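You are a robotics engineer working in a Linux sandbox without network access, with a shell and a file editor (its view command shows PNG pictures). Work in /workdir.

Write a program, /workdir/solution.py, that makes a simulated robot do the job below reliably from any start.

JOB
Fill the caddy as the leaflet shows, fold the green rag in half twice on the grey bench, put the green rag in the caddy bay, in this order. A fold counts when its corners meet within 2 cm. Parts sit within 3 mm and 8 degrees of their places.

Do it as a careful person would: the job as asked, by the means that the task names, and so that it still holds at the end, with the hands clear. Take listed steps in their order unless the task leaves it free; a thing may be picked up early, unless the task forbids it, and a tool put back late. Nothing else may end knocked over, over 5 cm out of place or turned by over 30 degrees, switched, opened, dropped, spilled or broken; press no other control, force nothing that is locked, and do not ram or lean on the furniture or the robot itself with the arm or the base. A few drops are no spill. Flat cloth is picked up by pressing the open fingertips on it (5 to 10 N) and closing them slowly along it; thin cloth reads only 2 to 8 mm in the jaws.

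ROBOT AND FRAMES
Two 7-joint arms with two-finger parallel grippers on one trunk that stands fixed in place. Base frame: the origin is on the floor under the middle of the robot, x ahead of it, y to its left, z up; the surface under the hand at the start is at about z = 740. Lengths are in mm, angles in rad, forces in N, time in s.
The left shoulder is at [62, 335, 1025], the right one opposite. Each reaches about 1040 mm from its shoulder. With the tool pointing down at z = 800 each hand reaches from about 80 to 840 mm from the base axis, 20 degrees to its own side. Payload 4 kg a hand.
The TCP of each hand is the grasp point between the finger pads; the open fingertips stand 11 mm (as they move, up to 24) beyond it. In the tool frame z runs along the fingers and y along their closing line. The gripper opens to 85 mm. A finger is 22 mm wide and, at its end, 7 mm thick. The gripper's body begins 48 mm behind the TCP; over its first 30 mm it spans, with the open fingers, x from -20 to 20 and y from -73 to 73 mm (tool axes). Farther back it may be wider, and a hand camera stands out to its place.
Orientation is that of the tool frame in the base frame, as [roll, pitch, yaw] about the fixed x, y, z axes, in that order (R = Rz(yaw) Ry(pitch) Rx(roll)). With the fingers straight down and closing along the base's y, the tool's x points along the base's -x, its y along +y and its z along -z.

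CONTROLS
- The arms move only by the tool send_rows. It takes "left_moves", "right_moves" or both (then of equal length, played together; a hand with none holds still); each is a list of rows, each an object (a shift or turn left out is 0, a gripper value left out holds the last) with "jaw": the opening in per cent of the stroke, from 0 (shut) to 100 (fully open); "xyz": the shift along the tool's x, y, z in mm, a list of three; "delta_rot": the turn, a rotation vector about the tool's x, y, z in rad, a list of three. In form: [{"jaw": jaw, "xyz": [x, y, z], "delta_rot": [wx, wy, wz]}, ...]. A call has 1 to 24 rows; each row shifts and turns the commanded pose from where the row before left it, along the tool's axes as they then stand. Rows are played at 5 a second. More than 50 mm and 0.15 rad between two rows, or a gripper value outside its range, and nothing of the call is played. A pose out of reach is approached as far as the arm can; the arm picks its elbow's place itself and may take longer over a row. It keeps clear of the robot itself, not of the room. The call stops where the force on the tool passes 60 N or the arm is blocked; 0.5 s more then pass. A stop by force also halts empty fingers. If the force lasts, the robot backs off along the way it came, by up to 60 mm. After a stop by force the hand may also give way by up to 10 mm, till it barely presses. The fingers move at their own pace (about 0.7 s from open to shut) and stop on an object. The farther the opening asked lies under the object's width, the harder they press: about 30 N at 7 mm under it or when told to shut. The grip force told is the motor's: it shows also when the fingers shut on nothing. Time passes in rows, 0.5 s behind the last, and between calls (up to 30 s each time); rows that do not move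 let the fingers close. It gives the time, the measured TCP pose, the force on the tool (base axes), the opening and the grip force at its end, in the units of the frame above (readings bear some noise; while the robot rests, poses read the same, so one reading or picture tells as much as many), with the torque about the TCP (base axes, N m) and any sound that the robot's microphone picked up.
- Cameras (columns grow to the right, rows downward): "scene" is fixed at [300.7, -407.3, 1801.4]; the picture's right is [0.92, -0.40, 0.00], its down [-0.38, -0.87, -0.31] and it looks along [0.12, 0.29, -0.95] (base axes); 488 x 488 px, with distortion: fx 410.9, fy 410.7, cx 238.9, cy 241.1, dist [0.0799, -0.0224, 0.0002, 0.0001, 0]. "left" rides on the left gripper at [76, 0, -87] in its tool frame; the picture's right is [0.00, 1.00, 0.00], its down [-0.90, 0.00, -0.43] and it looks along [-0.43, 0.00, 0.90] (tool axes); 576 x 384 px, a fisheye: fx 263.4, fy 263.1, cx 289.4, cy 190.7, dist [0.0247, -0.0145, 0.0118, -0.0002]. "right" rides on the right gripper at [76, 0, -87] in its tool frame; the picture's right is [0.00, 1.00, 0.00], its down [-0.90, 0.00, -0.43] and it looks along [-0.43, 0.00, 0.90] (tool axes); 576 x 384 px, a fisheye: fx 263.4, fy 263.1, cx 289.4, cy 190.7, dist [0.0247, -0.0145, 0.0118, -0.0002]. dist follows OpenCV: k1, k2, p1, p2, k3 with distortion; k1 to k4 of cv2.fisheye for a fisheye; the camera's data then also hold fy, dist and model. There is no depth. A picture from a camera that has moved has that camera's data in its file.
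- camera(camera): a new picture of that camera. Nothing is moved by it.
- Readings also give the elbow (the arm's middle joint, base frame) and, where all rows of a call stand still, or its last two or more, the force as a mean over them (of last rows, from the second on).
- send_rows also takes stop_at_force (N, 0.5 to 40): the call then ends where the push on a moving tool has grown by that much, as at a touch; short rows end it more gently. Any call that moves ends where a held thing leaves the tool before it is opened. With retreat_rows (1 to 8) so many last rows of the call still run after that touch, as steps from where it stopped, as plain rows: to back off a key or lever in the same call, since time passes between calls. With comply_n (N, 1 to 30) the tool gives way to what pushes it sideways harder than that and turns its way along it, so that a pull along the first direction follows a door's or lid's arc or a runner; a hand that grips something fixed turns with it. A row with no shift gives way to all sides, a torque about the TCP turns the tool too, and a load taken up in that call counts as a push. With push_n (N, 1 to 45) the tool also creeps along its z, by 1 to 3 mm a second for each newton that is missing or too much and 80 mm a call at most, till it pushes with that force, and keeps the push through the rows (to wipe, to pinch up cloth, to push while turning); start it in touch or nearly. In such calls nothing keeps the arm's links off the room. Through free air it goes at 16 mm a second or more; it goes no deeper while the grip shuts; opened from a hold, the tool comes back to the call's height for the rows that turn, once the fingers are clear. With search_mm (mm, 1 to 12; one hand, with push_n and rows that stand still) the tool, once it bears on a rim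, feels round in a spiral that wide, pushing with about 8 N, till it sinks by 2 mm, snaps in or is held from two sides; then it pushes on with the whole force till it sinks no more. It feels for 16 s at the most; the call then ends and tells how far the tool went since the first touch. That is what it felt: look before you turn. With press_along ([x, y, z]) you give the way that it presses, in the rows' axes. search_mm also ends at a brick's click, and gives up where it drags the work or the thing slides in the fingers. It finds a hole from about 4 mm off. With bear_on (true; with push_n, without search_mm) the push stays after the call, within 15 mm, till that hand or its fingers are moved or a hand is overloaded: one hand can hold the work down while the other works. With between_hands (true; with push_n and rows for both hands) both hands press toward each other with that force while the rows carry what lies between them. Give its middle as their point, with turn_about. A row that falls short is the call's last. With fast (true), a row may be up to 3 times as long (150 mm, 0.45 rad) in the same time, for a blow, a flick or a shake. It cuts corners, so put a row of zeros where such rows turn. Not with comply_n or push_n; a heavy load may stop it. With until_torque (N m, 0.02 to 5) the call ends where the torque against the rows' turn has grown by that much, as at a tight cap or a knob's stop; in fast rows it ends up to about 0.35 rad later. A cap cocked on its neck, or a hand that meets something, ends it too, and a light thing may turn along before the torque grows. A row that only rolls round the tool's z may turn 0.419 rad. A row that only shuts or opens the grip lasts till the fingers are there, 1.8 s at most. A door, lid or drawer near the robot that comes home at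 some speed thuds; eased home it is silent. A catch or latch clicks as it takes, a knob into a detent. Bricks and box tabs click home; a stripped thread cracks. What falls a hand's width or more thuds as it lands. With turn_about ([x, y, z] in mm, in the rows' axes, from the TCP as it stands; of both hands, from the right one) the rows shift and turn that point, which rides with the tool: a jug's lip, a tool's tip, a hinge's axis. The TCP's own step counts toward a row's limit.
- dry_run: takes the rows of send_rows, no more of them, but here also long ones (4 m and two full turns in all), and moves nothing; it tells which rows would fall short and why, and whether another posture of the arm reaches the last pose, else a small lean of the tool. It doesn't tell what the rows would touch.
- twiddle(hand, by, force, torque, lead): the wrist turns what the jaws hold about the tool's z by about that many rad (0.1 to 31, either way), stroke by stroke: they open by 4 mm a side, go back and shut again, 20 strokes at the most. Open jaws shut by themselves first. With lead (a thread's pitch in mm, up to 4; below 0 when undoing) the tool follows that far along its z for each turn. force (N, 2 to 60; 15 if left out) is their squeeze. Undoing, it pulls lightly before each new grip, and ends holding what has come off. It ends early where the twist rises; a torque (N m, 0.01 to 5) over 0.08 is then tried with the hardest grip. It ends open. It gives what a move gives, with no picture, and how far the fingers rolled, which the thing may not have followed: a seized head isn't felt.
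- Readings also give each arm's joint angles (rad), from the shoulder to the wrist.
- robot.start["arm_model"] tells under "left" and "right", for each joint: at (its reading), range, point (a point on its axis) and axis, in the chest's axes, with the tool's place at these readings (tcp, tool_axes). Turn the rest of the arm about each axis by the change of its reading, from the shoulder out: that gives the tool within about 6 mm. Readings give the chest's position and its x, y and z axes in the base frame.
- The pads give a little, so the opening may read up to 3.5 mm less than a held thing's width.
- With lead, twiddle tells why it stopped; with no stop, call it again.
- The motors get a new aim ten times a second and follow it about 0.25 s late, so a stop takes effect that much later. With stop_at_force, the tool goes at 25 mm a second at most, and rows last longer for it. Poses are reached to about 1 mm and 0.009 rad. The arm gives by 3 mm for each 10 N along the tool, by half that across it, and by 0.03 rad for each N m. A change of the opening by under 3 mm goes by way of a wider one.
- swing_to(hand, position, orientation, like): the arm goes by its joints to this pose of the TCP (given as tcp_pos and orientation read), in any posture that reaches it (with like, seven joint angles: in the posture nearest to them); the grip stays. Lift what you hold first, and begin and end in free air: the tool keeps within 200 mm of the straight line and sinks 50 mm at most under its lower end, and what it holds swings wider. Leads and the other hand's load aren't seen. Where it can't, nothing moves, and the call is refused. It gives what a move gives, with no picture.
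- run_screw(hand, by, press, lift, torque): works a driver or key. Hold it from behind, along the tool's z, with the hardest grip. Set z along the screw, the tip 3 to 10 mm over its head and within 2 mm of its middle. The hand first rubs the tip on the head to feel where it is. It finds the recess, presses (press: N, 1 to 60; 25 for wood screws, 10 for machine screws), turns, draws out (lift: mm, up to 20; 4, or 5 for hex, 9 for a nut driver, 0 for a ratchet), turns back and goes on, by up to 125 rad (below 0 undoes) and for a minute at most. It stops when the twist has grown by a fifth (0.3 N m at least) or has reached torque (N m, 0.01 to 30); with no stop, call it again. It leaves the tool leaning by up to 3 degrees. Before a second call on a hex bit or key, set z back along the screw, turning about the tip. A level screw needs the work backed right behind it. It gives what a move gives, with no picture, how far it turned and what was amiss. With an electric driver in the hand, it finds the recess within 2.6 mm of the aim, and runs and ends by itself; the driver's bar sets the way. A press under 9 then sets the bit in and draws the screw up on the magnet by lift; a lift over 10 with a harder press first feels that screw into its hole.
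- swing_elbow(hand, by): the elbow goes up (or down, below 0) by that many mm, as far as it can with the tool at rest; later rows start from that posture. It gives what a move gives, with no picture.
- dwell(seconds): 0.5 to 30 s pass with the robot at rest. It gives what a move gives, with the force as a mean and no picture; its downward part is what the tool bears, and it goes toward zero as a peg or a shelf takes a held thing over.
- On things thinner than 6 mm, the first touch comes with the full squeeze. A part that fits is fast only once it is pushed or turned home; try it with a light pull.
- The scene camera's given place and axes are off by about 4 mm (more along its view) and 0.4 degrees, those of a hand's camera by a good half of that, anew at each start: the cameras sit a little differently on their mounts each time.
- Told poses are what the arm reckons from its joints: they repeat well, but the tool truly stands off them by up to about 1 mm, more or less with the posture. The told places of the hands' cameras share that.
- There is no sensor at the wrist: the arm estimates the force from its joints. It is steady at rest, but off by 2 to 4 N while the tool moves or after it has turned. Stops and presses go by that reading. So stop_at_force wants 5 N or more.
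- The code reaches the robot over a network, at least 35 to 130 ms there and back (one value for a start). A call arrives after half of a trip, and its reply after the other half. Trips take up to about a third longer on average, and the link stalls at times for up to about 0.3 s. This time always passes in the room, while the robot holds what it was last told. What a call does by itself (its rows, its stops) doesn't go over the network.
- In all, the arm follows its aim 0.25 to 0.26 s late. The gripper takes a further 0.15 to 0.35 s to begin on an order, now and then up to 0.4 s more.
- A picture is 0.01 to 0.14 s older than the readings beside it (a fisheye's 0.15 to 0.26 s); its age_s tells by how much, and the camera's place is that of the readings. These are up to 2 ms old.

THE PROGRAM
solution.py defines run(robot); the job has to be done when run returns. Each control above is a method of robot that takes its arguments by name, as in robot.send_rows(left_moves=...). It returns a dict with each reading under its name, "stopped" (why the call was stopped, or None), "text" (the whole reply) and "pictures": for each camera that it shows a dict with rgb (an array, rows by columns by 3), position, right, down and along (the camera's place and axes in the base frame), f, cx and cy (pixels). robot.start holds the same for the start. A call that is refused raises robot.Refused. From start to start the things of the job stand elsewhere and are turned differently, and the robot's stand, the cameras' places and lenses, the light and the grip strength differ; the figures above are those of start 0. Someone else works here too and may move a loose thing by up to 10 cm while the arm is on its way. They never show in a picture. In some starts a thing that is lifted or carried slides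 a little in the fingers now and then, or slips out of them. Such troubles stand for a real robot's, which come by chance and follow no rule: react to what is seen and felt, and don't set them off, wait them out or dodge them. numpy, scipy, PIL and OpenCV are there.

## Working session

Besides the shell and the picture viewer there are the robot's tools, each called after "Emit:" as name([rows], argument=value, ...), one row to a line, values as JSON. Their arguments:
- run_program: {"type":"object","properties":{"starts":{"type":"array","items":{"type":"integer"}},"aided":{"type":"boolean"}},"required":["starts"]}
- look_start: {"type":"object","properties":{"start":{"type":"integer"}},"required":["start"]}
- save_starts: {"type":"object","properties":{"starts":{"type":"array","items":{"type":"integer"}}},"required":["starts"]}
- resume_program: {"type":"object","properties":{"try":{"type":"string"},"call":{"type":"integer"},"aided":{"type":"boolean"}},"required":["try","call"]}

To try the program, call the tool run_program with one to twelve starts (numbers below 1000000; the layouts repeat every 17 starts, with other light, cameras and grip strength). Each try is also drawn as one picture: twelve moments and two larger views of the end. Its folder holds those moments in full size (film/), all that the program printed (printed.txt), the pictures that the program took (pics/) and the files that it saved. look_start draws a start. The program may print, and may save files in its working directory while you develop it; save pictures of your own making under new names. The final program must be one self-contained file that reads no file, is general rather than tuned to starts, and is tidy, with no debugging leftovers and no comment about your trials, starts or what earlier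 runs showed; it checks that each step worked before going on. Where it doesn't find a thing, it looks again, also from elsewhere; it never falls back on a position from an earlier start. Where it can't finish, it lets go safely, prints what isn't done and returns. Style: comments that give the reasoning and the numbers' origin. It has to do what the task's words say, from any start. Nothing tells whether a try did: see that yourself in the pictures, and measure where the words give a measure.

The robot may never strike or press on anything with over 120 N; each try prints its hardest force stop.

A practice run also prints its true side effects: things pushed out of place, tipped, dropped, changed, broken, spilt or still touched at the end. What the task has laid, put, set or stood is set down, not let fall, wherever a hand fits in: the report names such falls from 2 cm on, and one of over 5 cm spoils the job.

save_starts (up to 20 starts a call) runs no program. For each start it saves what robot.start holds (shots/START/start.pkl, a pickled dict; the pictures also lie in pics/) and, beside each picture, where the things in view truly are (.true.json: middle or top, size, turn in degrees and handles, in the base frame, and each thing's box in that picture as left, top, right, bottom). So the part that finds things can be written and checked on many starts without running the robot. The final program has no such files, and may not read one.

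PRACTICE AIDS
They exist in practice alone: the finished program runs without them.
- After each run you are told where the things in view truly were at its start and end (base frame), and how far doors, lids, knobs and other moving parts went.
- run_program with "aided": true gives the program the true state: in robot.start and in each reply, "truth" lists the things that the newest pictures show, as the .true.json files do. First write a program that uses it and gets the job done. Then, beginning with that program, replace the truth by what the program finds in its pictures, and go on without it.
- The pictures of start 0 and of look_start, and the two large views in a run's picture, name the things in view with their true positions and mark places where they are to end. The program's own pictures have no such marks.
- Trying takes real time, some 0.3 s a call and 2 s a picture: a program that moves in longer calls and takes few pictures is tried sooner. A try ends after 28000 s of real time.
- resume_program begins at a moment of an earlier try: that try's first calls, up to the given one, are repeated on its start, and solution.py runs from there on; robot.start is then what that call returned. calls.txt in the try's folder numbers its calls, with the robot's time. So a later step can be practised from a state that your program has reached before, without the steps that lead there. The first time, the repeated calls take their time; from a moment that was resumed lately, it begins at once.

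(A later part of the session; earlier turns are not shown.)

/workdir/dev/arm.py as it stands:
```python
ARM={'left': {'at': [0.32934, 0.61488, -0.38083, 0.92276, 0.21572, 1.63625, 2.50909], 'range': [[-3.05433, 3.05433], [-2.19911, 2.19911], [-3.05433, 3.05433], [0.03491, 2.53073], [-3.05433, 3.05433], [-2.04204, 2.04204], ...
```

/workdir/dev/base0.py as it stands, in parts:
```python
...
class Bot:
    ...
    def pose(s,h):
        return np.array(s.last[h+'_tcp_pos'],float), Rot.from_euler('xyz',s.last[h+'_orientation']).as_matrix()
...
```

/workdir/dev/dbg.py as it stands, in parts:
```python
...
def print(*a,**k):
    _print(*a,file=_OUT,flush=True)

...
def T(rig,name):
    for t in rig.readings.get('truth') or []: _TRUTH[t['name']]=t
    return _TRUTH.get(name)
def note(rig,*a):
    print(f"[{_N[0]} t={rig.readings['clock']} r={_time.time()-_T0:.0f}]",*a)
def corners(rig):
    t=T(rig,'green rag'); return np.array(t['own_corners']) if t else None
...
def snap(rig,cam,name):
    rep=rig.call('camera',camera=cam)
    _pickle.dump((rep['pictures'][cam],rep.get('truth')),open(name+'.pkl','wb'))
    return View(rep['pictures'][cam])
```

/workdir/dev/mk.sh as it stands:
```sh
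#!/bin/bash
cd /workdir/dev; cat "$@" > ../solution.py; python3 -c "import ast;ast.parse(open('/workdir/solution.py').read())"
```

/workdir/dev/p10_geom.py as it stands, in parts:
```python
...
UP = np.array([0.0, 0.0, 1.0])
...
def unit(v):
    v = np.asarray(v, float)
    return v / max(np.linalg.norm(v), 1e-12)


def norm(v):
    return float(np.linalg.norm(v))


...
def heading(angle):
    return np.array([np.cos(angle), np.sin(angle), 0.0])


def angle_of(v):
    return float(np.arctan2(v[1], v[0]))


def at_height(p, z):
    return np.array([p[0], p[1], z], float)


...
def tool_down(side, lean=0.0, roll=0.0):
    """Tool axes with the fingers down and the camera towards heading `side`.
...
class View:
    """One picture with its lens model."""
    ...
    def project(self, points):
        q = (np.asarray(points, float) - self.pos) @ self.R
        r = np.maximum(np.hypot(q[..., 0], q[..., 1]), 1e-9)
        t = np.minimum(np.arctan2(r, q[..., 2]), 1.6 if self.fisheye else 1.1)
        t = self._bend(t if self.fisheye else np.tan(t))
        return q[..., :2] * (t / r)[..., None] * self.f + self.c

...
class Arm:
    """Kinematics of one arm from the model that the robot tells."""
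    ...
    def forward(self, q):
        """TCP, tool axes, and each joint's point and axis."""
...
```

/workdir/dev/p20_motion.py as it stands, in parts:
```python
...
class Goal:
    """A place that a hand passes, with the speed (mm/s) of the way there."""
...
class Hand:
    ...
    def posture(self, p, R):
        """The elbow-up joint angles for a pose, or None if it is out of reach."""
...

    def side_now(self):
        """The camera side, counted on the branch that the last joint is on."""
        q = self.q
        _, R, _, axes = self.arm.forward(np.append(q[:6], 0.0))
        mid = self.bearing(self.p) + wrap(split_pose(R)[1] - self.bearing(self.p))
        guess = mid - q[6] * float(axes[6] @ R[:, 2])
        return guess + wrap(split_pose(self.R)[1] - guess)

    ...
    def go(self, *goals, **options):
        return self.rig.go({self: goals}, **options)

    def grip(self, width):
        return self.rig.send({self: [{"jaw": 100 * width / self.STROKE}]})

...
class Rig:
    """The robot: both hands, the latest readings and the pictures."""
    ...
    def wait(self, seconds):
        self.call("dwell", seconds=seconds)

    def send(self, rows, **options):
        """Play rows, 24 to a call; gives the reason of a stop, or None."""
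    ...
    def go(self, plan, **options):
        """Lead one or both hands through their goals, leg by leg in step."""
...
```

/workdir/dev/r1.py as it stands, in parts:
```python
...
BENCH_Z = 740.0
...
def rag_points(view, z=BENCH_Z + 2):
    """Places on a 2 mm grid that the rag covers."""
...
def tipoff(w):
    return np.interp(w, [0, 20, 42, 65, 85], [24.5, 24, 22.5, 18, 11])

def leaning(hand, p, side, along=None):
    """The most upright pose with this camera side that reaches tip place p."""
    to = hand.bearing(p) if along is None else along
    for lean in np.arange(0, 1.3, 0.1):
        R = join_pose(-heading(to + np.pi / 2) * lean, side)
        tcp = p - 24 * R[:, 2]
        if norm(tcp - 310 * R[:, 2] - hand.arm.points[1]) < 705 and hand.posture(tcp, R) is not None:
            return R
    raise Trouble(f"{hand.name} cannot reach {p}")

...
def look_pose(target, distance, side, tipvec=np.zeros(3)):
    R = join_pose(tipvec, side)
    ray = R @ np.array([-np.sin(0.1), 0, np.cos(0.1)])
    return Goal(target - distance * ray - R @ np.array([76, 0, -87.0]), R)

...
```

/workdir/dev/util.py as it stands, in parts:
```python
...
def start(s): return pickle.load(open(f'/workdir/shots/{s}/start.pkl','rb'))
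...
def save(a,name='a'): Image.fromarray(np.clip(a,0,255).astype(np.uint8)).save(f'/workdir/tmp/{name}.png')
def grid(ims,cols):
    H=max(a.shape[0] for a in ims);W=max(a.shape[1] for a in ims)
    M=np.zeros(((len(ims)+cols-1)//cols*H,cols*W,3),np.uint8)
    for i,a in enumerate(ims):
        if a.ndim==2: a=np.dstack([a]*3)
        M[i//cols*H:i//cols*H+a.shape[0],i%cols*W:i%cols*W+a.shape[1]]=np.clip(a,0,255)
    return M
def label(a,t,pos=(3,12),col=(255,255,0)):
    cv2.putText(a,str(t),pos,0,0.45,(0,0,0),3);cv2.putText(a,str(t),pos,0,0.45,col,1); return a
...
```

```bash
cd /workdir; for s in 0 6 7 15; do echo == $s; cut -c1-260 runs/012_start$s/out.txt; done; python3 - <<'E'
import sys; sys.path.insert(0,'dev')
from util import *
ims=[]
for s in (0,3,6,7,13,15):
    for n in ['v0','v1h','v1','v2h','v2','v3','v4']:
        f=f'runs/012_start{s}/{n}.pkl'
        if not os.path.exists(f): ims.append(np.zeros((10,10,3))); continue
        p,t=pickle.load(open(f,'rb')); v=View(p); a=v.rgb.copy()
        th={x['name']:x for x in t}
        if 'green rag' in th:
            for i,c in enumerate(th['green rag']['own_corners']):
                u=tuple(int(x) for x in v.project(c)); cv2.circle(a,u,3,(255,0,0),1); label(a,i,u)
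        ims.append(label(a[0:250,165:415].copy(),f'{s} {n}'))
save(grid(ims,7),'m')
E
```

```text
== 0
[2 t=7.0 r=4] 310.0 92.52347817364212 600.0
[5 t=9.6 r=7] v0 L [ 468.9  212.7 1100.8] 85.1 R [ 399.7 -300.1 1079.8] 85.1 ([[514, 293, 763], [443, 257, 745], [611, 113, 741], [623, 260, 741]], 0.35, 808.0)
[5 t=9.6 r=7] tip [636.9 225.4 742. ] [-1. -0.  0.] 2.599506172839506
[7 t=16.5 r=17] pinched left L [614.4 226.  766.4] 3.2 R [ 399.6 -300.1 1079.7] 85.1 ([[514, 293, 764], [438, 256, 745], [631, 133, 741], [619, 254, 741]], 0.32, 807.0)
   [call 9] ['right hand out of reach, approached as far as the arm can: row 12 (row 12: joint 4 at its end (1 is at the shoulder); short by 15.0 mm and 0.105 rad)']
[11 t=25.7 r=40] hang 263 L [ 399.8  211.6 1192. ] 3.2 R [ 305.3 -131.9 1024.1] 85.1 ([[399, 278, 932], [337, 170, 933], [415, 200, 1075], [374, 185, 1071]], 0.15, 1197.0)
[14 t=33.4 r=59] v1 L [605.  423.2 783.8] 3.2 R [335.1 145.5 929.9] 85.1 ([[443, 316, 741], [396, 243, 743], [567, 381, 741], [547, 349, 741]], 0.35, 794.0)
[17 t=38.6 r=68] tip [398.9 246.4 742. ] [0.5 0.9 0. ] 1.7540740740740741
[19 t=47.1 r=82] pinched left L [399.8 317.2 768.5] 2.9 R [ 399.7 -201.1 1079.5] 85.1 ([[429, 312, 741], [376, 249, 758], [570, 379, 741], [540, 344, 741]], 0.36, 780.0)
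   [call 21] ['right hand out of reach, approached as far as the arm can: row 9 (row 9: joint 4 at its end (1 is at the shoulder); short by 7.0 mm and 0.052 rad)']
[23 t=56.0 r=105] hang 313 L [ 398.8  212.3 1192.7] 2.5 R [ 308.  -114.2 1025. ] 85.1 ([[431, 184, 1146], [465, 190, 1146], [404, 208, 922], [356, 160, 888]], 0.14, 1189.0)
[26 t=63.8 r=126] v2 L [639.3 458.1 784.9] 2.5 R [334.4 145.4 930.7] 85.1 ([[665, 425, 755], [683, 434, 741], [518, 312, 747], [481, 294, 741]], 0.37, 785.0)
[26 t=63.8 r=126] tip [445.9 280.  742. ] [0.8 0.7 0. ] 2.2123456790123455
[28 t=80.9 r=169] pinched right L [639.3 458.1 784.9] 2.5 R [459.8 293.9 767.8] 8.0 ([[664, 422, 755], [683, 434, 741], [518, 311, 744], [469, 304, 747]], 0.35, 786.0)
[31 t=87.7 r=186] stretched 276 stopped in row 5 (left hand): the force on the tool changed by as much as was asked; the commanded pose now lies on the row's line, as far along as the tool got F [ 0.2 -3.2  1.1] [-0.2  5.7  1.4] L [ 369.8  428.1 1064.1] 2.9 R 
[33 t=90.1 r=191] hung L [ 370.3  416.5 1064.5] 2.9 R [ 370.7  146.7 1064.3] 2.1 ([[393, 395, 1024], [427, 425, 996], [368, 259, 858], [368, 153, 1031]], 0.19, 1061.0)
[39 t=99.6 r=214] v3 L [ 480.1  347.1 1100.4] 50.0 R [647.8 142.  779.7] 2.1 ([[675, 389, 754], [673, 373, 741], [482, 295, 741], [651, 154, 751]], 0.42, 784.0)
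[39 t=99.6 r=214] tip [483.5 291.7 742. ] [ 1. -0.  0.] 1.8844444444444444
[41 t=111.5 r=237] pinched left L [507.3 290.  766. ] 4.8 R [647.  142.8 779.8] 2.1 ([[672, 389, 754], [672, 373, 741], [482, 286, 741], [650, 155, 751]], 0.37, 785.0)
[41 t=111.5 r=237] side -0.011998981631838969 -0.7826207226634664
   [call 42] STOP stopped in row 3 (left hand): the held thing left the tool; the commanded pose is now the measured one
[44 t=120.7 r=255] stretched 331 None F [ 0.  -1.1 -1.2] [2.1 2.6 3.1] L [ 630.1  477.1 1068.6] 0.0 R [ 619.7  140.6 1098.5] 2.1 ([[648, 115, 856], [631, 191, 748], [607, 127, 851], [628, 158, 1064]], 0.14, 1090.0)
[46 t=123.2 r=260] hung L [ 630.7  473.8 1074.4] 0.0 R [ 623.3  141.9 1072.2] 2.1 ([[648, 116, 829], [628, 193, 741], [605, 125, 825], [630, 158, 1038]], 0.15, 1062.0)
[53 t=138.9 r=284] v4 L [ 452.1  277.9 1130.4] 51.1 R [ 398.2 -200.4 1079.9] 51.1 ([[572, 123, 741], [572, 225, 747], [531, 111, 749], [344, 158, 741]], 0.47, 775.0)
== 6
[3 t=7.3 r=4] 360.0 58.566396078358615 550.0
[6 t=9.8 r=7] v0 L [ 519.3  178.5 1100.9] 85.2 R [ 400.  -299.3 1079.9] 85.2 ([[528, 263, 741], [433, 227, 743], [498, 241, 809], [627, 235, 741]], 0.24, 810.0)
[6 t=9.8 r=7] tip [641.3 202.9 742. ] [-0.9  0.3  0. ] 2.3190123456790124
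[8 t=21.8 r=31] pinched left L [624.  210.1 766.4] 5.5 R [ 399.7 -299.5 1080. ] 85.2 ([[528, 263, 741], [427, 222, 749], [510, 225, 798], [624, 222, 740]], 0.26, 799.0)
   [call 10] ['right hand out of reach, approached as far as the arm can: row 13 (row 13: joint 4 at its end (1 is at the shoulder); short by 4.0 mm and 0.035 rad)']
[12 t=31.5 r=52] hang 329 L [ 451.6  179.8 1187.5] 2.9 R [ 339.4 -139.8 1014.7] 85.2 ([[377, 201, 901], [436, 136, 863], [375, 253, 1105], [435, 215, 1084]], 0.11, 1186.0)
[15 t=40.3 r=77] v1 L [700.4 434.6 783.7] 2.9 R [384.7 110.9 932.7] 85.2 ([[484, 264, 741], [570, 198, 741], [569, 436, 751], [637, 384, 741]], 0.36, 782.0)
[18 t=46.4 r=88] tip [498.9 261.6 742. ] [0.9 0.5 0. ] 1.7145679012345678
[20 t=54.8 r=101] pinched left L [544.3 317.1 766.6] 0.0 R [ 399.4 -198.2 1082.1] 85.2 ([[456, 286, 742], [543, 209, 741], [568, 446, 753], [633, 388, 742]], 0.38, 772.0)
   [call 22] STOP stopped in row 8 (right hand): the arm was blocked (upper arm on something outside); the commanded pose is now the measured one
   [call 22] ['the right upper arm leant on something, up to 21 N: ']
[24 t=63.6 r=111] hang 358 L [ 450.6  177.6 1187.7] 0.0 R [ 360.1 -154.1 1039.2] 85.2 ([[453, 295, 741], [539, 209, 741], [568, 446, 754], [633, 388, 742]], 0.39, 772.0)
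   [call 25] ['the right upper arm leant on something, up to 18 N: ']
   [call 26] ['the right upper arm leant on something, up to 13 N: ']
[27 t=70.6 r=117] v2 L [719.9 456.7 784.6] 0.0 R [386.3 110.5 930.7] 85.2 ([[453, 295, 741], [539, 209, 741], [568, 446, 754], [633, 388, 742]], 0.39, 772.0)
[27 t=70.6 r=117] tip [546.8 211.1 742. ] [0.6 0.8 0. ] 1.9279012345679012
[29 t=77.8 r=129] pinched right L [719.8 456.5 784.7] 0.0 R [557.5 228.  766.3] 1.2 ([[453, 296, 741], [536, 214, 741], [568, 446, 753], [633, 388, 742]], 0.38, 772.0)
   [call 31] ['right hand out of reach, approached as far as the arm can: row 6 (row 6: joint 7 at its end (1 is at the shoulder); short by 24.0 mm and 0.07 rad)']
[32 t=87.2 r=146] stretched 391 None F [0.3 0.4 1. ] [ 2.4 -1.  -4.3] L [ 520.5  550.5 1004.7] 0.0 R [478.  160.7 977.4] 0.8 ([[354, 277, 743], [458, 146, 954], [499, 254, 742], [582, 252, 741]], 0.44, 954.0)
   [call 33] ['right hand out of reach, approached as far as the arm can: row 1 (row 1: joint 7 at its end (1 is at the shoulder); short by 24.0 mm and 0.07 rad)']
[34 t=89.7 r=151] hung L [ 495.4  536.7 1019.3] 0.0 R [476.3 157.7 980.1] 0.8 ([[353, 276, 744], [456, 143, 957], [499, 254, 742], [582, 251, 741]], 0.43, 957.0)
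   [call 35] ['right hand out of reach, approached as far as the arm can: row 1 (row 1: joint 7 at its end (1 is at the shoulder); short by 22.0 mm and 0.07 rad)']
[40 t=96.4 r=162] v3 L [ 530.   314.  1100.3] 50.4 R [472.4 153.7 982.6] 0.8 ([[350, 272, 745], [453, 138, 959], [494, 248, 742], [577, 244, 741]], 0.43, 960.0)
[40 t=96.4 r=162] tip [340.6  35.5 742. ] [1.  0.1 0. ] 2.75358024691358
   [call 41] STOP stopped in row 5 (right hand): the force on the tool passed its limit at 64 N (the readings are from after the stop) (hand on the other arm); the commanded pose is now the measured one
   [call 41] ['left hand out of reach, approached as far as the arm can: row 4 (row 4: the arm would meet the other arm; short by 21.0 mm and 0.0 rad)']
[42 t=102.9 r=173] pinched left L [ 521.9  242.6 1015.1] 0.0 R [476.4 131.1 953.5] 0.8 ([[350, 262, 741], [456, 118, 929], [494, 238, 742], [577, 243, 741]], 0.49, 930.0)
[42 t=102.9 r=173] side 0.12445876356333058 -0.7837120017977348
[45 t=113.0 r=198] stretched 332 None F [-1.5 -0.4  1. ] [-0.1 -1.6 -2.8] L [ 677.   445.  1074.8] 0.0 R [ 672.9  106.5 1069.1] 0.4 ([[657, 172, 778], [658, 115, 1045], [722, 104, 780], [557, 166, 742]], 0.23, 1045.0)
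[47 t=115.4 r=202] hung L [ 677.8  439.1 1074.5] 0.0 R [ 671.   106.9 1070.8] 0.4 ([[657, 174, 779], [656, 116, 1047], [721, 106, 782], [557, 166, 742]], 0.23, 1047.0)
   [call 48] STOP stopped in row 13 (right hand): the held thing left the tool; the commanded pose is now the measured one
[54 t=127.8 r=214] v4 L [ 501.9  243.9 1130.9] 51.1 R [ 399.6 -200.4 1080. ] 51.6 ([[651, 150, 743], [480, 86, 741], [705, 80, 741], [559, 169, 742]], 0.28, 798.0)
== 7
[2 t=7.2 r=4] 310.0 26.550102190607543 500.0
[5 t=10.3 r=7] v0 L [ 468.7  146.4 1099.9] 85.3 R [ 401.4 -299.4 1080.5] 85.3 ([[513, 172, 741], [409, 126, 749], [466, 164, 791], [602, 200, 742]], 0.22, 796.0)
[5 t=10.3 r=7] tip [616.4 138.3 742. ] [-1.   0.3  0. ] 2.488888888888889
[7 t=22.6 r=34] pinched left L [595.3 146.1 766.6] 5.7 R [ 401.3 -299.4 1080.6] 85.3 ([[513, 172, 741], [409, 129, 748], [477, 159, 793], [558, 213, 741]], 0.23, 795.0)
   [call 9] ['right hand out of reach, approached as far as the arm can: row 12 (row 12: joint 4 at its end (1 is at the shoulder); short by 5.0 mm and 0.035 rad)']
[11 t=31.5 r=54] hang 302 L [ 400.9  145.5 1193. ] 3.2 R [ 301.8 -179.7 1021.2] 85.3 ([[360, 102, 927], [421, 111, 872], [318, 151, 1095], [344, 189, 1152]], 0.11, 1186.0)
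[14 t=41.4 r=77] v1 L [631.5 384.5 783.2] 3.2 R [333.8  79.5 930. ] 85.3 ([[449, 234, 753], [482, 140, 746], [537, 306, 752], [562, 406, 741]], 0.38, 786.0)
[17 t=46.6 r=86] tip [479.6 145.2 742. ] [0.4 0.9 0. ] 2.0385185185185186
[19 t=54.2 r=97] pinched left L [457.6 214.3 767.5] 0.0 R [ 399.2 -200.5 1080.4] 85.3 ([[449, 231, 743], [466, 132, 746], [523, 294, 751], [545, 400, 741]], 0.39, 788.0)
   [call 21] ['right hand out of reach, approached as far as the arm can: row 10 (row 10: joint 4 at its end (1 is at the shoulder); short by 9.0 mm and 0.087 rad)']
[23 t=62.8 r=105] hang 408 L [ 400.9  146.9 1192.4] 0.0 R [ 300.5 -162.8 1020.9] 85.3 ([[445, 232, 750], [467, 131, 745], [523, 294, 751], [545, 400, 741]], 0.4, 788.0)
   [call 25] ["right hand out of reach, approached as far as the arm can: row 3 (row 3: the arm would meet the robot's body; short by 22.0 mm and 0.052 rad)"]
[26 t=70.2 r=110] v2 L [704.7 461.8 783.9] 0.0 R [314.5 -61.8 983.5] 85.3 ([[445, 232, 750], [467, 131, 745], [523, 294, 751], [545, 400, 741]], 0.4, 788.0)
[26 t=70.2 r=110] tip [467.7 135.1 742. ] [0.4 0.9 0. ] 1.9990123456790123
[28 t=82.4 r=128] pinched right L [704.7 461.6 784. ] 0.0 R [477.8 157.1 764.9] 0.0 ([[444, 224, 752], [474, 128, 741], [522, 292, 751], [542, 393, 741]], 0.36, 790.0)
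   [call 29] STOP stopped in row 3 (right hand): the held thing left the tool; the commanded pose is now the measured one
[31 t=92.2 r=135] stretched 468 None F [-1.6 -1.5  1.5] [-4.7  3.3 -5. ] L [ 370.6  548.5 1062.8] 0.0 R [ 370.6   81.  1058.5] 0.0 ([[440, 226, 750], [460, 126, 741], [522, 292, 751], [542, 393, 741]], 0.39, 790.0)
[33 t=94.8 r=137] hung L [ 369.5  540.9 1064.1] 0.0 R [ 369.2   82.  1064.1] 0.0 ([[440, 226, 750], [460, 126, 741], [522, 292, 751], [542, 393, 741]], 0.39, 790.0)
[39 t=104.7 r=144] v3 L [ 477.8  282.4 1100.5] 50.5 R [647.2  80.5 777.2] 0.0 ([[440, 226, 750], [460, 126, 741], [522, 292, 751], [542, 393, 741]], 0.39, 790.0)
[39 t=104.7 r=144] tip [419.3 235.4 742. ] [ 1.  -0.1  0. ] 2.180740740740741
[41 t=112.6 r=158] pinched left L [443.  233.6 767. ] 4.9 R [647.2  80.5 777.1] 0.0 ([[437, 236, 754], [457, 132, 741], [511, 277, 752], [522, 386, 741]], 0.36, 786.0)
[41 t=112.6 r=158] side -0.11999640734134845 -0.7825797413874291
[44 t=122.2 r=179] stretched 329 None F [ 0.  -0.4 -0.9] [-6.9  5.5 -5.7] L [ 630.   411.2 1073.2] 3.2 R [ 623.1   78.  1072.6] 0.0 ([[627, 416, 1061], [624, 469, 914], [695, 427, 775], [699, 426, 820]], 0.11, 1076.0)
[46 t=124.7 r=184] hung L [ 630.8  406.  1074.2] 3.2 R [ 624.5   77.6 1073.2] 0.0 ([[627, 411, 1062], [626, 461, 914], [696, 415, 775], [697, 416, 821]], 0.11, 1077.0)
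[53 t=137.1 r=202] v4 L [ 452.4  211.4 1130.4] 51.3 R [ 400.5 -200.1 1080.6] 51.6 ([[334, 396, 743], [463, 460, 741], [637, 419, 745], [609, 403, 767]], 0.29, 777.0)
== 15
[3 t=7.3 r=4] 360.0 -19.30554620708226 550.0
[6 t=10.5 r=8] v0 L [ 517.9  101.5 1101.6] 85.2 R [ 400.  -300.8 1079. ] 85.2 ([[556, 240, 746], [454, 213, 743], [617, 201, 762], [638, 213, 741]], 0.25, 797.0)
[6 t=10.5 r=8] tip [650.9 175.  742. ] [-1.   0.2  0. ] 2.872098765432099
[8 t=16.9 r=20] pinched left L [630.7 177.4 771.5] 4.1 R [ 399.9 -300.9 1079.1] 85.2 ([[553, 254, 748], [448, 210, 745], [630, 177, 783], [640, 198, 741]], 0.24, 798.0)
[12 t=27.5 r=46] hang 287 L [ 452.   100.4 1190.9] 3.6 R [ 332.1 -202.5 1009.7] 85.2 ([[385, 149, 912], [380, 52, 925], [448, 101, 1201], [465, 140, 1114]], 0.1, 1201.0)
[15 t=36.7 r=70] v1 L [670.8 329.4 785. ] 3.6 R [384.4  34.  930.6] 85.2 ([[446, 211, 742], [480, 141, 741], [667, 330, 795], [648, 334, 741]], 0.27, 795.0)
[18 t=42.3 r=81] tip [480.5 141.1 742. ] [0.6 0.8 0. ] 1.9871604938271605
[20 t=50.6 r=95] pinched left L [469.6 211.1 768.2] 3.2 R [ 400.6 -199.9 1080.8] 85.2 ([[446, 214, 741], [478, 149, 781], [707, 276, 762], [634, 342, 741]], 0.34, 781.0)
   [call 22] STOP stopped in row 7 (right hand): the arm was blocked (upper arm on something outside); the commanded pose is now the measured one
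   [call 22] ['the right upper arm leant on something, up to 38 N: ', 'hardest press of base, trunk or arm so far: 38 N']
[24 t=59.3 r=115] hang 345 L [ 449.6   97.7 1191.4] 3.2 R [ 368.2 -187.6 1047.7] 85.2 ([[534, 37, 1037], [510, 74, 1197], [523, 98, 913], [445, 80, 846]], 0.12, 1197.0)
   [call 25] ['hardest press of base, trunk or arm so far: 38 N']
   [call 26] ['hardest press of base, trunk or arm so far: 38 N']
[27 t=65.8 r=129] v2 L [711.1 368.7 783.6] 3.2 R [385.1  33.8 930.8] 85.2 ([[772, 210, 743], [776, 365, 791], [613, 174, 744], [484, 209, 751]], 0.49, 791.0)
[27 t=65.8 r=129] tip [491.2 205.  742. ] [0.8 0.6 0. ] 2.062222222222222
   [call 28] ['hardest press of base, trunk or arm so far: 38 N']
   [call 29] ['hardest press of base, trunk or arm so far: 38 N']
[29 t=88.4 r=170] pinched right L [711.3 368.3 783.6] 3.2 R [505.7 218.5 766.3] 0.0 ([[769, 209, 742], [776, 365, 790], [611, 175, 744], [482, 203, 744]], 0.49, 791.0)
   [call 30] ['hardest press of base, trunk or arm so far: 38 N']
   [call 31] ['right hand out of reach, approached as far as the arm can: row 9 (row 9: joint 6, 7 at its end (1 is at the shoulder); short by 21.0 mm and 0.07 rad)', 'hardest press of base, trunk or arm so far: 38 N']
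   [call 32] ['hardest press of base, trunk or arm so far: 38 N']
[32 t=98.3 r=189] stretched 392 None F [-0.8  1.6  0.5] [2.2 0.9 3.9] L [ 420.4  441.1 1064.1] 3.2 R [ 423.9   49.3 1048.9] 0.0 ([[538, 512, 922], [480, 414, 1063], [499, 437, 789], [387, 372, 742]], 0.14, 1066.0)
   [call 33] ['right hand out of reach, approached as far as the arm can: row 1 (row 1: joint 6, 7 at its end (1 is at the shoulder); short by 18.0 mm and 0.07 rad)', 'hardest press of base, trunk or arm so far: 38 N']
[34 t=100.6 r=194] hung L [ 419.6  419.7 1064.4] 3.2 R [ 422.1   47.3 1050.1] 0.0 ([[535, 491, 921], [480, 393, 1064], [492, 411, 789], [384, 370, 743]], 0.14, 1066.0)
   [call 35] ['right hand out of reach, approached as far as the arm can: row 3 (row 3: joint 6, 7 at its end (1 is at the shoulder); short by 29.0 mm and 0.017 rad)', 'hardest press of base, trunk or arm so far: 38 N']
   [call 36] ['hardest press of base, trunk or arm so far: 38 N']
   [call 37] ['hardest press of base, trunk or arm so far: 38 N']
   [call 38] ['hardest press of base, trunk or arm so far: 38 N']
[40 t=107.8 r=203] v3 L [ 529.6  236.7 1100. ] 50.3 R [ 419.2   35.4 1023.2] 0.0 ([[539, 469, 741], [540, 499, 741], [499, 424, 741], [381, 372, 750]], 0.23, 807.0)
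[40 t=107.8 r=203] tip [368.3 417.2 742. ] [ 1.  -0.1  0. ] 2.6192592592592594
   [call 41] ['hardest press of base, trunk or arm so far: 38 N']
   [call 42] ['hardest press of base, trunk or arm so far: 38 N']
[42 t=119.8 r=226] pinched left L [390.1 413.7 768.9] 6.0 R [ 419.1   35.3 1023.2] 0.0 ([[549, 462, 741], [527, 506, 742], [495, 429, 741], [381, 394, 741]], 0.2, 811.0)
[42 t=119.8 r=226] side -0.1250020742960951 -0.7845725658205229
   [call 43] ['right hand out of reach, approached as far as the arm can: row 1 (row 1: joint 6, 7 at its end (1 is at the shoulder); short by 23.0 mm and 0.0 rad)', 'hardest press of base, trunk or arm so far: 38 N']
   [call 44] ['hardest press of base, trunk or arm so far: 38 N']
   [call 45] ['hardest press of base, trunk or arm so far: 38 N']
[45 t=129.2 r=248] stretched 332 None F [ 0.8 -0.3 -0.3] [1.8 0.  3.8] L [ 679.1  367.4 1071.3] 3.6 R [ 672.    29.9 1071.6] 0.0 ([[680, 329, 882], [763, 385, 799], [684, 372, 866], [659, 363, 1036]], 0.17, 1070.0)
   [call 46] ['hardest press of base, trunk or arm so far: 38 N']
[47 t=131.5 r=253] hung L [ 678.1  362.9 1073.7] 3.6 R [ 671.7   31.  1072.8] 0.0 ([[680, 323, 884], [760, 378, 802], [682, 365, 870], [658, 359, 1039]], 0.16, 1072.0)
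   [call 48] ['hardest press of base, trunk or arm so far: 38 N']
   [call 49] ['hardest press of base, trunk or arm so far: 38 N']
   [call 50] ['hardest press of base, trunk or arm so far: 38 N']
   [call 51] ['hardest press of base, trunk or arm so far: 38 N']
   [call 52] ['hardest press of base, trunk or arm so far: 38 N']
[54 t=142.9 r=272] v4 L [ 502.1  165.6 1130.9] 50.8 R [ 400.8 -200.  1079.9] 51.2 ([[561, 321, 741], [667, 398, 745], [554, 377, 748], [374, 332, 749]], 0.46, 780.0)
```

View /workdir/tmp/m.png

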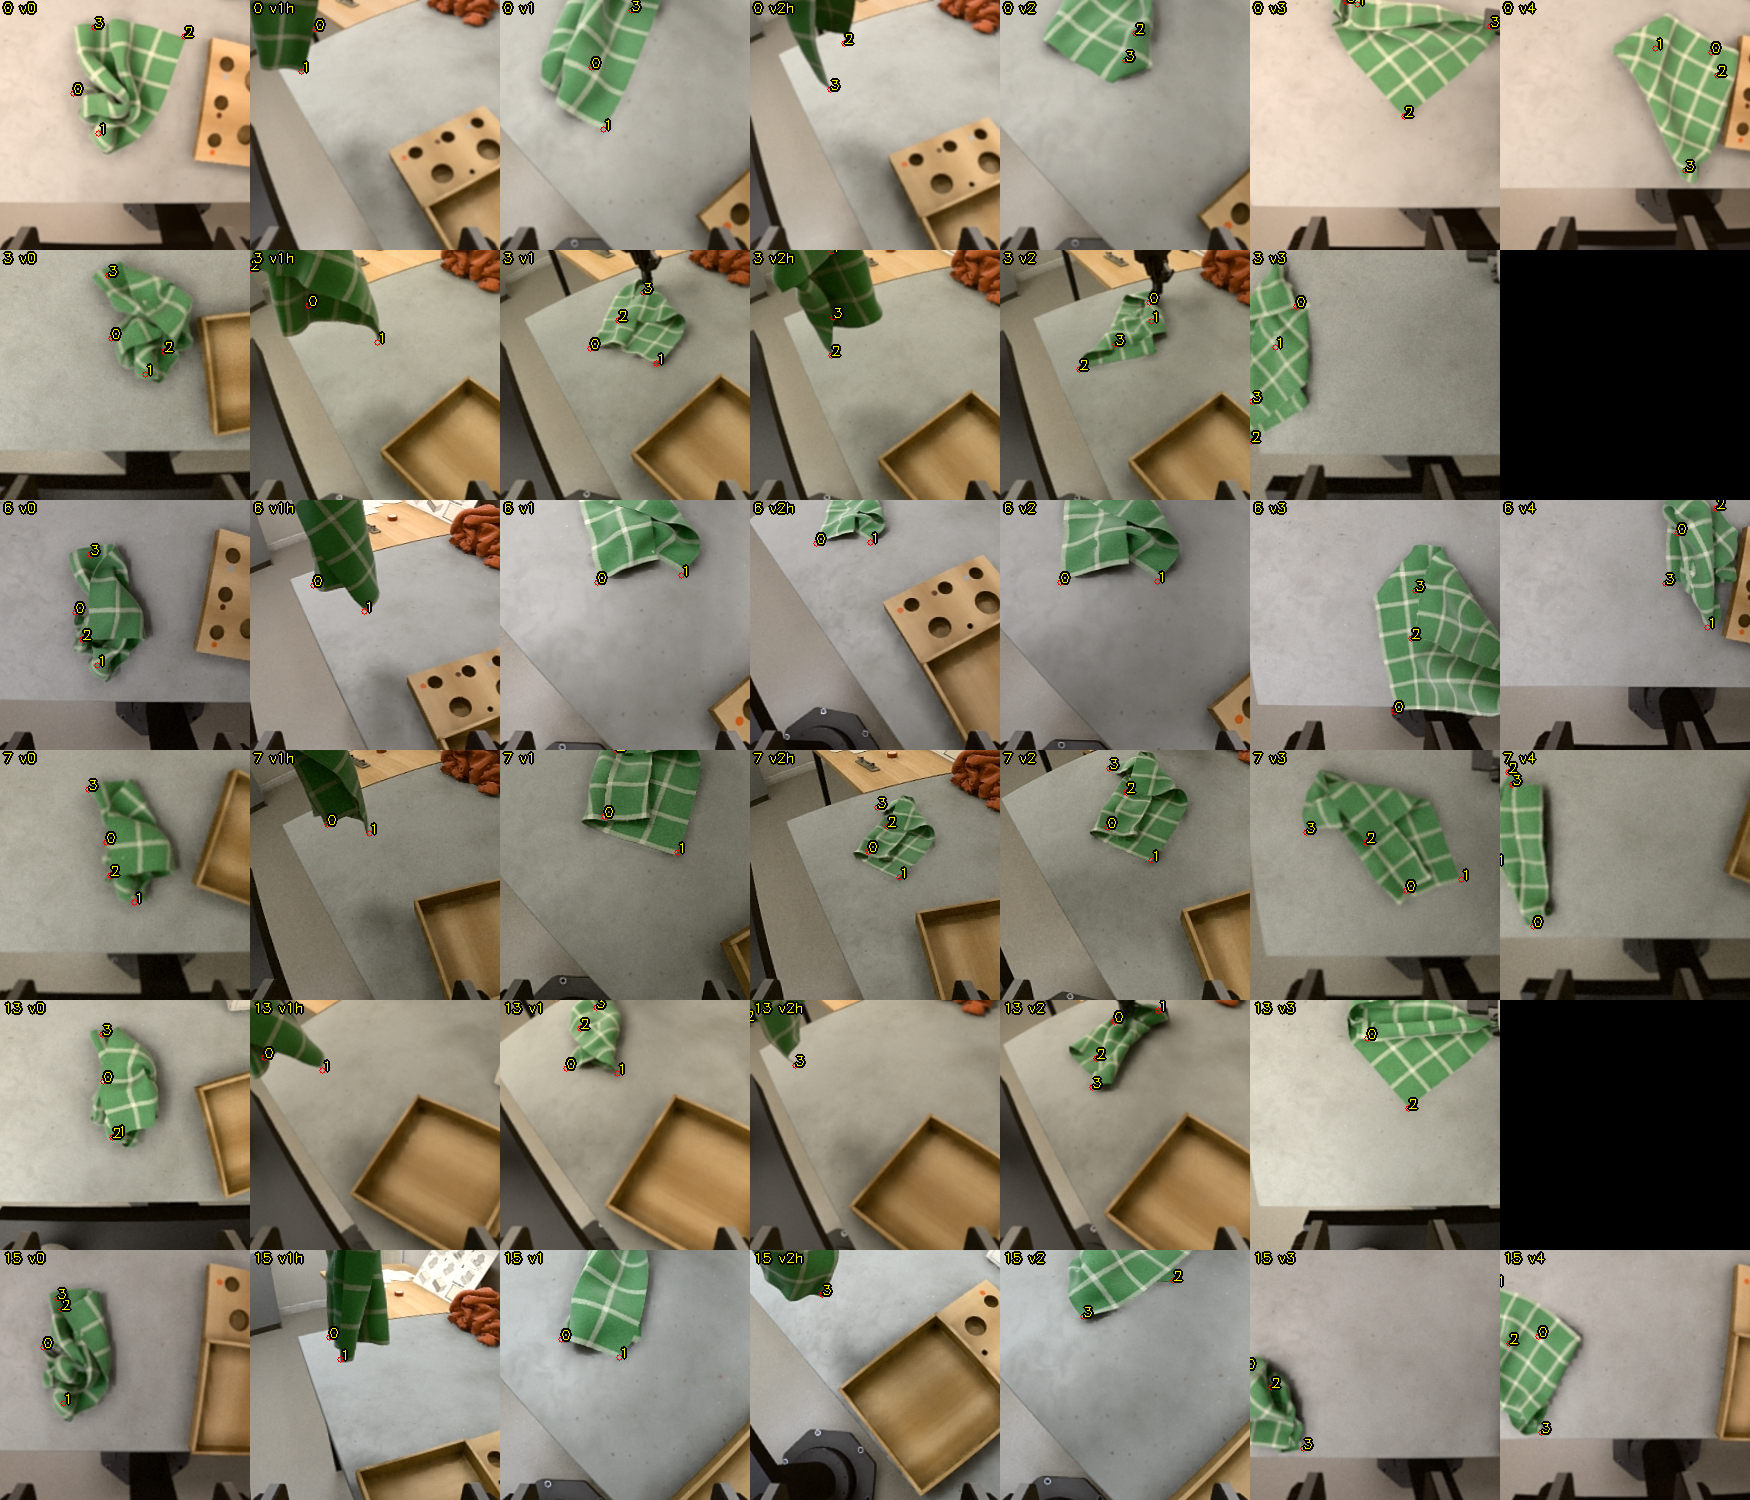

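```bash
cd /workdir && python3 - <<'E'
import sys; sys.path.insert(0,'dev')
from util import *
np.set_printoptions(precision=2,suppress=True,linewidth=200)
s=start(0)
for h in ('left','right'):
    a=Arm(s['arm_model'][h],np.array(s['chest position']),s['chest axes'])
    print(a.range.T)
    p,R,P,A=a.forward(np.zeros(7)); print(P,A,p,R)
import json
for r in ('012_start15','012_start6'):
  for l in open(f'runs/{r}/log.jsonl'):
    d=json.loads(l)
    if 'right_joint angles' in d and d['n']<33: print(d['n'],np.array(d['right_joint angles']),d['right_elbow'],np.round(d['right_tcp_pos']))
E
cat dev/arm.py | cut -c1-200
```

```text
[[-3.05 -2.2  -3.05  0.03 -3.05 -2.04 -3.05]
 [ 3.05  2.2   3.05  2.53  3.05  2.04  3.05]]
[[  59.97  329.92  896.2 ]
 [  59.93  335.3  1024.6 ]
 [  60.02  341.72 1234.99]
 [  60.08  335.28 1445.38]
 [  60.02  328.94 1653.79]
 [  60.02  328.73 1759.69]
 [  60.04  328.56 1927.19]] [[ 0.  0. -1.]
 [-0.  1.  0.]
 [ 0. -0.  1.]
 [-0.  1. -0.]
 [ 0. -0.  1.]
 [-0.  1. -0.]
 [ 0.  0.  1.]] [  60.06  328.62 2069.19] [[-1.  0.  0.]
 [-0. -1.  0.]
 [ 0.  0.  1.]]
[[-3.05 -2.2  -3.05  0.03 -3.05 -2.04 -3.05]
 [ 3.05  2.2   3.05  2.53  3.05  2.04  3.05]]
[[  60.23 -330.08  896.2 ]
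 [  60.27 -335.45 1024.6 ]
 [  60.26 -341.81 1234.99]
 [  60.28 -335.43 1445.38]
 [  60.33 -329.1  1653.82]
 [  60.33 -328.96 1759.72]
 [  60.35 -328.7  1927.12]] [[ 0.  0.  1.]
 [-0.  1.  0.]
 [ 0.  0. -1.]
 [-0.  1. -0.]
 [ 0.  0. -1.]
 [-0.  1. -0.]
 [ 0. -0. -1.]] [  60.38 -328.62 2069.22] [[-1.  0. -0.]
 [-0. -1.  0.]
 [-0.  0.  1.]]
1 [ 0.27  0.31  0.54  1.41 -0.16  1.46  0.04] [190.0, -300.0, 1424.0] [ 494. -374. 1079.]
2 [ 0.26  0.31  0.51  1.4  -0.15  1.46  0.15] [188.9, -302.0, 1424.0] [ 494. -373. 1081.]
3 [ 0.46  0.06  0.41  1.69 -0.02  1.39 -0.05] [88.2, -322.1, 1445.0] [ 400. -300. 1079.]
4 [ 0.46  0.07  0.41  1.69 -0.03  1.39 -0.05] [90.0, -322.0, 1444.0] [ 400. -301. 1079.]
5 [ 0.46  0.07  0.41  1.69 -0.03  1.39 -0.05] [90.0, -322.0, 1444.0] [ 400. -301. 1079.]
7 [ 0.46  0.07  0.41  1.69 -0.03  1.39 -0.05] [90.0, -322.0, 1444.0] [ 400. -301. 1079.]
8 [ 0.46  0.07  0.41  1.69 -0.03  1.39 -0.05] [90.0, -322.0, 1444.0] [ 400. -301. 1079.]
9 [ 0.46  0.07  0.41  1.69 -0.03  1.39 -0.05] [90.0, -322.0, 1444.0] [ 400. -301. 1079.]
10 [-0.52  0.26  0.19  2.52 -1.13  1.33  2.81] [152.1, -389.1, 1430.9] [ 332. -202. 1010.]
11 [-0.52  0.26  0.19  2.52 -1.13  1.33  2.81] [152.1, -389.1, 1430.9] [ 332. -202. 1010.]
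13 [-0.52  0.26  0.19  2.52 -1.13  1.33  2.81] [153.0, -389.2, 1430.8] [ 332. -202. 1010.]
14 [ 0.1   0.51 -1.05  2.06 -1.99 -0.57  2.03] [260.1, -319.2, 1394.8] [384.  34. 931.]
16 [-0.61  0.58 -1.62  1.58 -2.57 -1.58  2.64] [236.0, -469.1, 1381.0] [ 401. -200. 1081.]
17 [-0.61  0.58 -1.62  1.58 -2.57 -1.59  2.63] [237.1, -469.0, 1381.1] [ 401. -200. 1081.]
18 [-0.61  0.58 -1.62  1.58 -2.57 -1.59  2.63] [237.1, -469.0, 1381.1] [ 401. -200. 1081.]
19 [-0.61  0.58 -1.62  1.58 -2.57 -1.59  2.63] [237.1, -469.0, 1381.1] [ 401. -200. 1081.]
20 [-0.61  0.58 -1.62  1.58 -2.57 -1.59  2.63] [237.1, -469.0, 1381.1] [ 401. -200. 1081.]
21 [-0.61  0.58 -1.62  1.58 -2.57 -1.59  2.63] [237.1, -469.0, 1381.1] [ 401. -200. 1081.]
22 [-1.05  0.92 -2.13  2.05 -2.37 -1.15  2.73] [212.0, -625.0, 1283.9] [ 368. -188. 1048.]
23 [-1.05  0.92 -2.13  2.05 -2.37 -1.15  2.73] [212.0, -625.9, 1282.8] [ 368. -188. 1048.]
25 [-1.05  0.92 -2.13  2.05 -2.37 -1.15  2.73] [212.0, -625.9, 1282.8] [ 368. -188. 1048.]
26 [ 0.02  0.59 -1.2   2.05 -1.9  -0.69  1.97] [291.0, -333.9, 1376.0] [385.  34. 931.]
28 [ 0.63  1.33 -1.    0.78 -2.1  -1.29  2.55] [394.9, -98.1, 1132.1] [506. 218. 768.]
29 [ 0.62  1.33 -1.    0.79 -2.09 -1.28  2.55] [395.0, -98.8, 1131.1] [506. 218. 766.]
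30 [ 0.65  1.22 -1.05  0.68 -2.14 -1.46  2.62] [378.1, -100.0, 1176.0] [506. 218. 866.]
31 [ 0.31  1.14 -1.93  1.13 -1.84 -2.05  3.06] [425.9, -228.0, 1206.2] [ 424.   49. 1049.]
32 [ 0.31  1.14 -1.93  1.13 -1.84 -2.05  3.06] [425.9, -228.0, 1206.2] [ 424.   49. 1049.]
1 [-0.4   0.3  -0.69  1.47  0.19  1.44 -0.07] [168.0, -382.0, 1428.0] [ 464. -283. 1079.]
2 [-0.38  0.29 -0.67  1.47  0.18  1.44 -0.17] [166.9, -380.2, 1429.2] [ 464. -284. 1081.]
3 [-0.48  0.11 -0.64  1.66  0.07  1.39 -0.16] [94.0, -355.0, 1444.1] [ 399. -300. 1080.]
4 [-0.48  0.11 -0.64  1.66  0.07  1.4  -0.16] [96.3, -356.0, 1442.8] [ 400. -299. 1080.]
5 [-0.48  0.11 -0.64  1.66  0.07  1.4  -0.16] [96.3, -356.0, 1442.8] [ 400. -299. 1080.]
7 [-0.48  0.11 -0.64  1.66  0.07  1.4  -0.16] [96.3, -356.0, 1442.8] [ 400. -299. 1080.]
8 [-0.48  0.11 -0.64  1.66  0.07  1.4  -0.16] [96.3, -356.0, 1442.8] [ 400. -300. 1080.]
9 [-0.48  0.11 -0.64  1.66  0.07  1.4  -0.16] [96.3, -356.0, 1442.8] [ 400. -299. 1080.]
10 [-0.86  0.12 -0.58  2.53 -1.34  1.01  2.44] [84.0, -368.2, 1442.9] [ 339. -140. 1015.]
11 [-0.86  0.12 -0.58  2.53 -1.34  1.01  2.43] [85.0, -368.1, 1443.1] [ 339. -140. 1015.]
13 [-0.86  0.11 -0.58  2.53 -1.33  1.01  2.43] [84.0, -368.1, 1443.0] [ 339. -140. 1015.]
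14 [ 0.35  0.58 -0.93  1.87 -2.03 -0.65  2.02] [277.0, -259.1, 1378.9] [385. 111. 933.]
16 [-0.6   0.56 -1.6   1.58 -2.58 -1.59  2.64] [234.1, -462.9, 1384.0] [ 400. -198. 1082.]
17 [-0.6   0.56 -1.6   1.58 -2.58 -1.59  2.64] [234.1, -462.9, 1384.0] [ 400. -198. 1082.]
18 [-0.6   0.56 -1.6   1.58 -2.58 -1.59  2.64] [234.1, -462.9, 1384.0] [ 400. -198. 1082.]
19 [-0.6   0.56 -1.6   1.58 -2.58 -1.59  2.64] [234.1, -462.9, 1384.0] [ 400. -198. 1082.]
20 [-0.6   0.56 -1.6   1.58 -2.58 -1.59  2.64] [234.1, -462.9, 1384.0] [ 399. -198. 1082.]
21 [-0.6   0.56 -1.6   1.58 -2.58 -1.59  2.64] [234.1, -462.9, 1384.0] [ 400. -198. 1082.]
22 [-1.06  0.96 -2.13  2.18 -2.28 -0.94  2.72] [213.0, -634.9, 1272.0] [ 360. -154. 1039.]
23 [-1.06  0.96 -2.13  2.18 -2.28 -0.94  2.72] [213.0, -634.9, 1272.0] [ 360. -154. 1039.]
25 [-1.06  0.96 -2.13  2.18 -2.28 -0.94  2.72] [213.0, -634.9, 1272.0] [ 360. -154. 1039.]
26 [ 0.25  0.72 -1.16  1.86 -1.87 -0.83  1.92] [325.0, -271.9, 1346.0] [386. 110. 931.]
28 [ 0.56  1.37 -1.09  0.73 -2.02 -1.22  2.88] [412.1, -118.1, 1115.0] [557. 226. 769.]
29 [ 0.56  1.37 -1.09  0.73 -2.01 -1.21  2.88] [412.1, -116.9, 1113.0] [558. 228. 766.]
30 [ 0.6   1.27 -1.13  0.62 -2.06 -1.38  2.95] [396.0, -112.1, 1155.1] [558. 226. 859.]
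31 [ 0.53  1.31 -1.96  0.84 -1.47 -1.95  3.05] [415.9, -137.2, 1139.0] [478. 161. 977.]
32 [ 0.53  1.31 -1.96  0.84 -1.47 -1.95  3.05] [415.9, -137.1, 1140.1] [478. 161. 977.]
ARM={'left': {'at': [0.32934, 0.61488, -0.38083, 0.92276, 0.21572, 1.63625, 2.50909], 'range': [[-3.05433, 3.05433], [-2.19911, 2.19911], [-3.05433, 3.05433], [0.03491, 2.53073], [-3.05433, 3.05433], 
```

```bash
cd /workdir && sed -n 30,42p runs/012_start0/calls.txt | cut -c1-150; python3 - <<'E'
import re
s=open('dev/p20_motion.py').read()
s=s.replace('''    def side_now(self):''','''    def ease(self, p, R):
        """Least margin (rad) that the elbow-up posture keeps at a pose.

        Outside it the wrist flips over or a joint meets its stop, and the arm
        then swings its elbow out into the room.
        """
        upper, fore, hand = 420.8, 314.4, 309.5  # link lengths of the told arm model
        line = p - hand * R[:, 2] - self.arm.points[1]
        d = norm(line)
        if not 200 < d < upper + fore:
            return -1.0
        elbow = np.arccos((d * d - upper ** 2 - fore ** 2) / (2 * upper * fore))
        out, level = heading(angle_of(line)), np.hypot(line[0], line[1])
        slope = np.arctan2(line[2], level) - np.arcsin(upper * np.sin(elbow) / d)
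        if upper * np.cos(elbow) + fore < 0:
            slope = np.arctan2(line[2], level) - np.pi + np.arcsin(upper * np.sin(elbow) / d)
        along = np.cos(slope) * out + np.sin(slope) * UP
        under = np.sin(slope) * out - np.cos(slope) * UP
        bend = np.arccos(np.clip(R[:, 2] @ along, -1, 1))
        swivel = np.arctan2(R[:, 2] @ np.cross(UP, out), R[:, 2] @ under)
        roll = np.arctan2(along @ R[:, 1], along @ R[:, 0])
        return float(min(elbow - 0.4, 2.4 - elbow, bend - 0.25, 1.97 - bend, 1.5 - abs(swivel),
                         2.75 - abs(roll), (level - 130) / 200))

    def side_now(self):''')
open('dev/p20_motion.py','w').write(s)
s=open('dev/r1.py').read()
s=s.replace('''        if norm(tcp - 310 * R[:, 2] - hand.arm.points[1]) < 705 and hand.posture(tcp, R) is not None:''','''        if hand.ease(tcp, R) > 0.08:''').replace('np.arange(0, 1.3, 0.1)','np.arange(0, 1.3, 0.05)')
open('dev/r1.py','w').write(s)
E
cat > dev/e8.py <<'E'
def run(robot):
    robot.start.setdefault('arm_model',ARM)
    rig=Rig(robot); L,R=rig.left,rig.right
    rig.send({h:[{'jaw':60}] for h in (L,R)})
    rig.go({h:[Goal(h.p+UP*120)] for h in (L,R)})
    R.go(Goal([520,-100,1080],tool_down(0.5)))
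    trials=[# s, w, push, lean, roll, rows, turn
      (38,50,6,0,0,8,0),(38,50,10,0,0,8,0),(45,62,6,0,0,8,0),(30,44,6,0,0,8,0),(38,50,6,0,0,3,0),
      (38,50,6,0,0,8,1),(30,50,6,0,0,8,1),(38,50,6,0.4,0,8,0),(38,50,6,0.7,0,8,0),(38,50,6,0,0.1,8,0),(38,50,6,0,0.25,8,0),(30,36,6,0,0,8,0),(38,50,3,0,0,8,0)]
    for k,(s,w,push,lean,roll,n,along) in enumerate(trials):
        c=corners(rig)[2]
        L.go(look_pose(at_height(c,740)+np.array([50,0,0]),260,0.0)); rig.wait(0.5)
        v=snap(rig,'left',f'a{k}'); P=rag_points(v); c=corners(rig)[2]
        near=P[np.linalg.norm(P[:,:2]-c[:2],axis=1)<50]; d=unit(at_height(near.mean(0)-c,0))
        p=c+s*d; side=angle_of(d)+(np.pi/2 if along else 0)
        Rp=tool_down(side,lean,roll)   # wrist leans toward the cloth so that the wrist does not flip
        z=Rp[:,2]
        tcp=at_height(p,BENCH_Z+3+11*abs(Rp[2,0])+(w/2+7)*abs(Rp[2,1]))-z*tipoff(w)
        L.go(Goal(tcp+UP*80,Rp,jaw=w),Goal(tcp+UP*10,Rp),Goal(tcp+UP*2,Rp,speed=50))
        t0=rig.readings['clock']
        rig.send({L:[{'jaw':100*j/85} for j in [w,w]+list(np.linspace(w,0,n+1)[1:])+[0,0]]},push_n=push,press_along=(Rp.T@-UP).tolist())
        w0,f0,z0,t1=L.width,L.force,L.p[2],rig.readings['clock']
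        L.go(Goal(L.p+UP*50,speed=100)); rig.wait(0.5); c1=corners(rig)[2]
        note(rig,k,trials[k],'c',c,'w',w0,L.width,'F',f0,'z',z0,'dt',round(t1-t0,1),'corner in tool',L.R.T@(c1-L.p),'z',c1[2])
        snap(rig,'left',f'b{k}')
        L.go(Goal(L.p-UP*43-d*4,speed=100)); L.grip(50); L.go(Goal(L.p+UP*60))
        note(rig,'   moved',corners(rig)[2]-c)
E
dev/mk.sh p10_geom.py p20_motion.py dbg.py arm.py r1.py e8.py
```

```text
30 85.2 s send_rows
31 87.7 s send_rows
32 88.6 s send_rows
33 90.1 s dwell
34 93.8 s send_rows
35 95.2 s send_rows
36 96.4 s send_rows
37 98.5 s send_rows
38 99.6 s dwell
39 99.7 s camera
40 102.1 s send_rows
41 111.5 s send_rows
42 112.7 s send_rows
```

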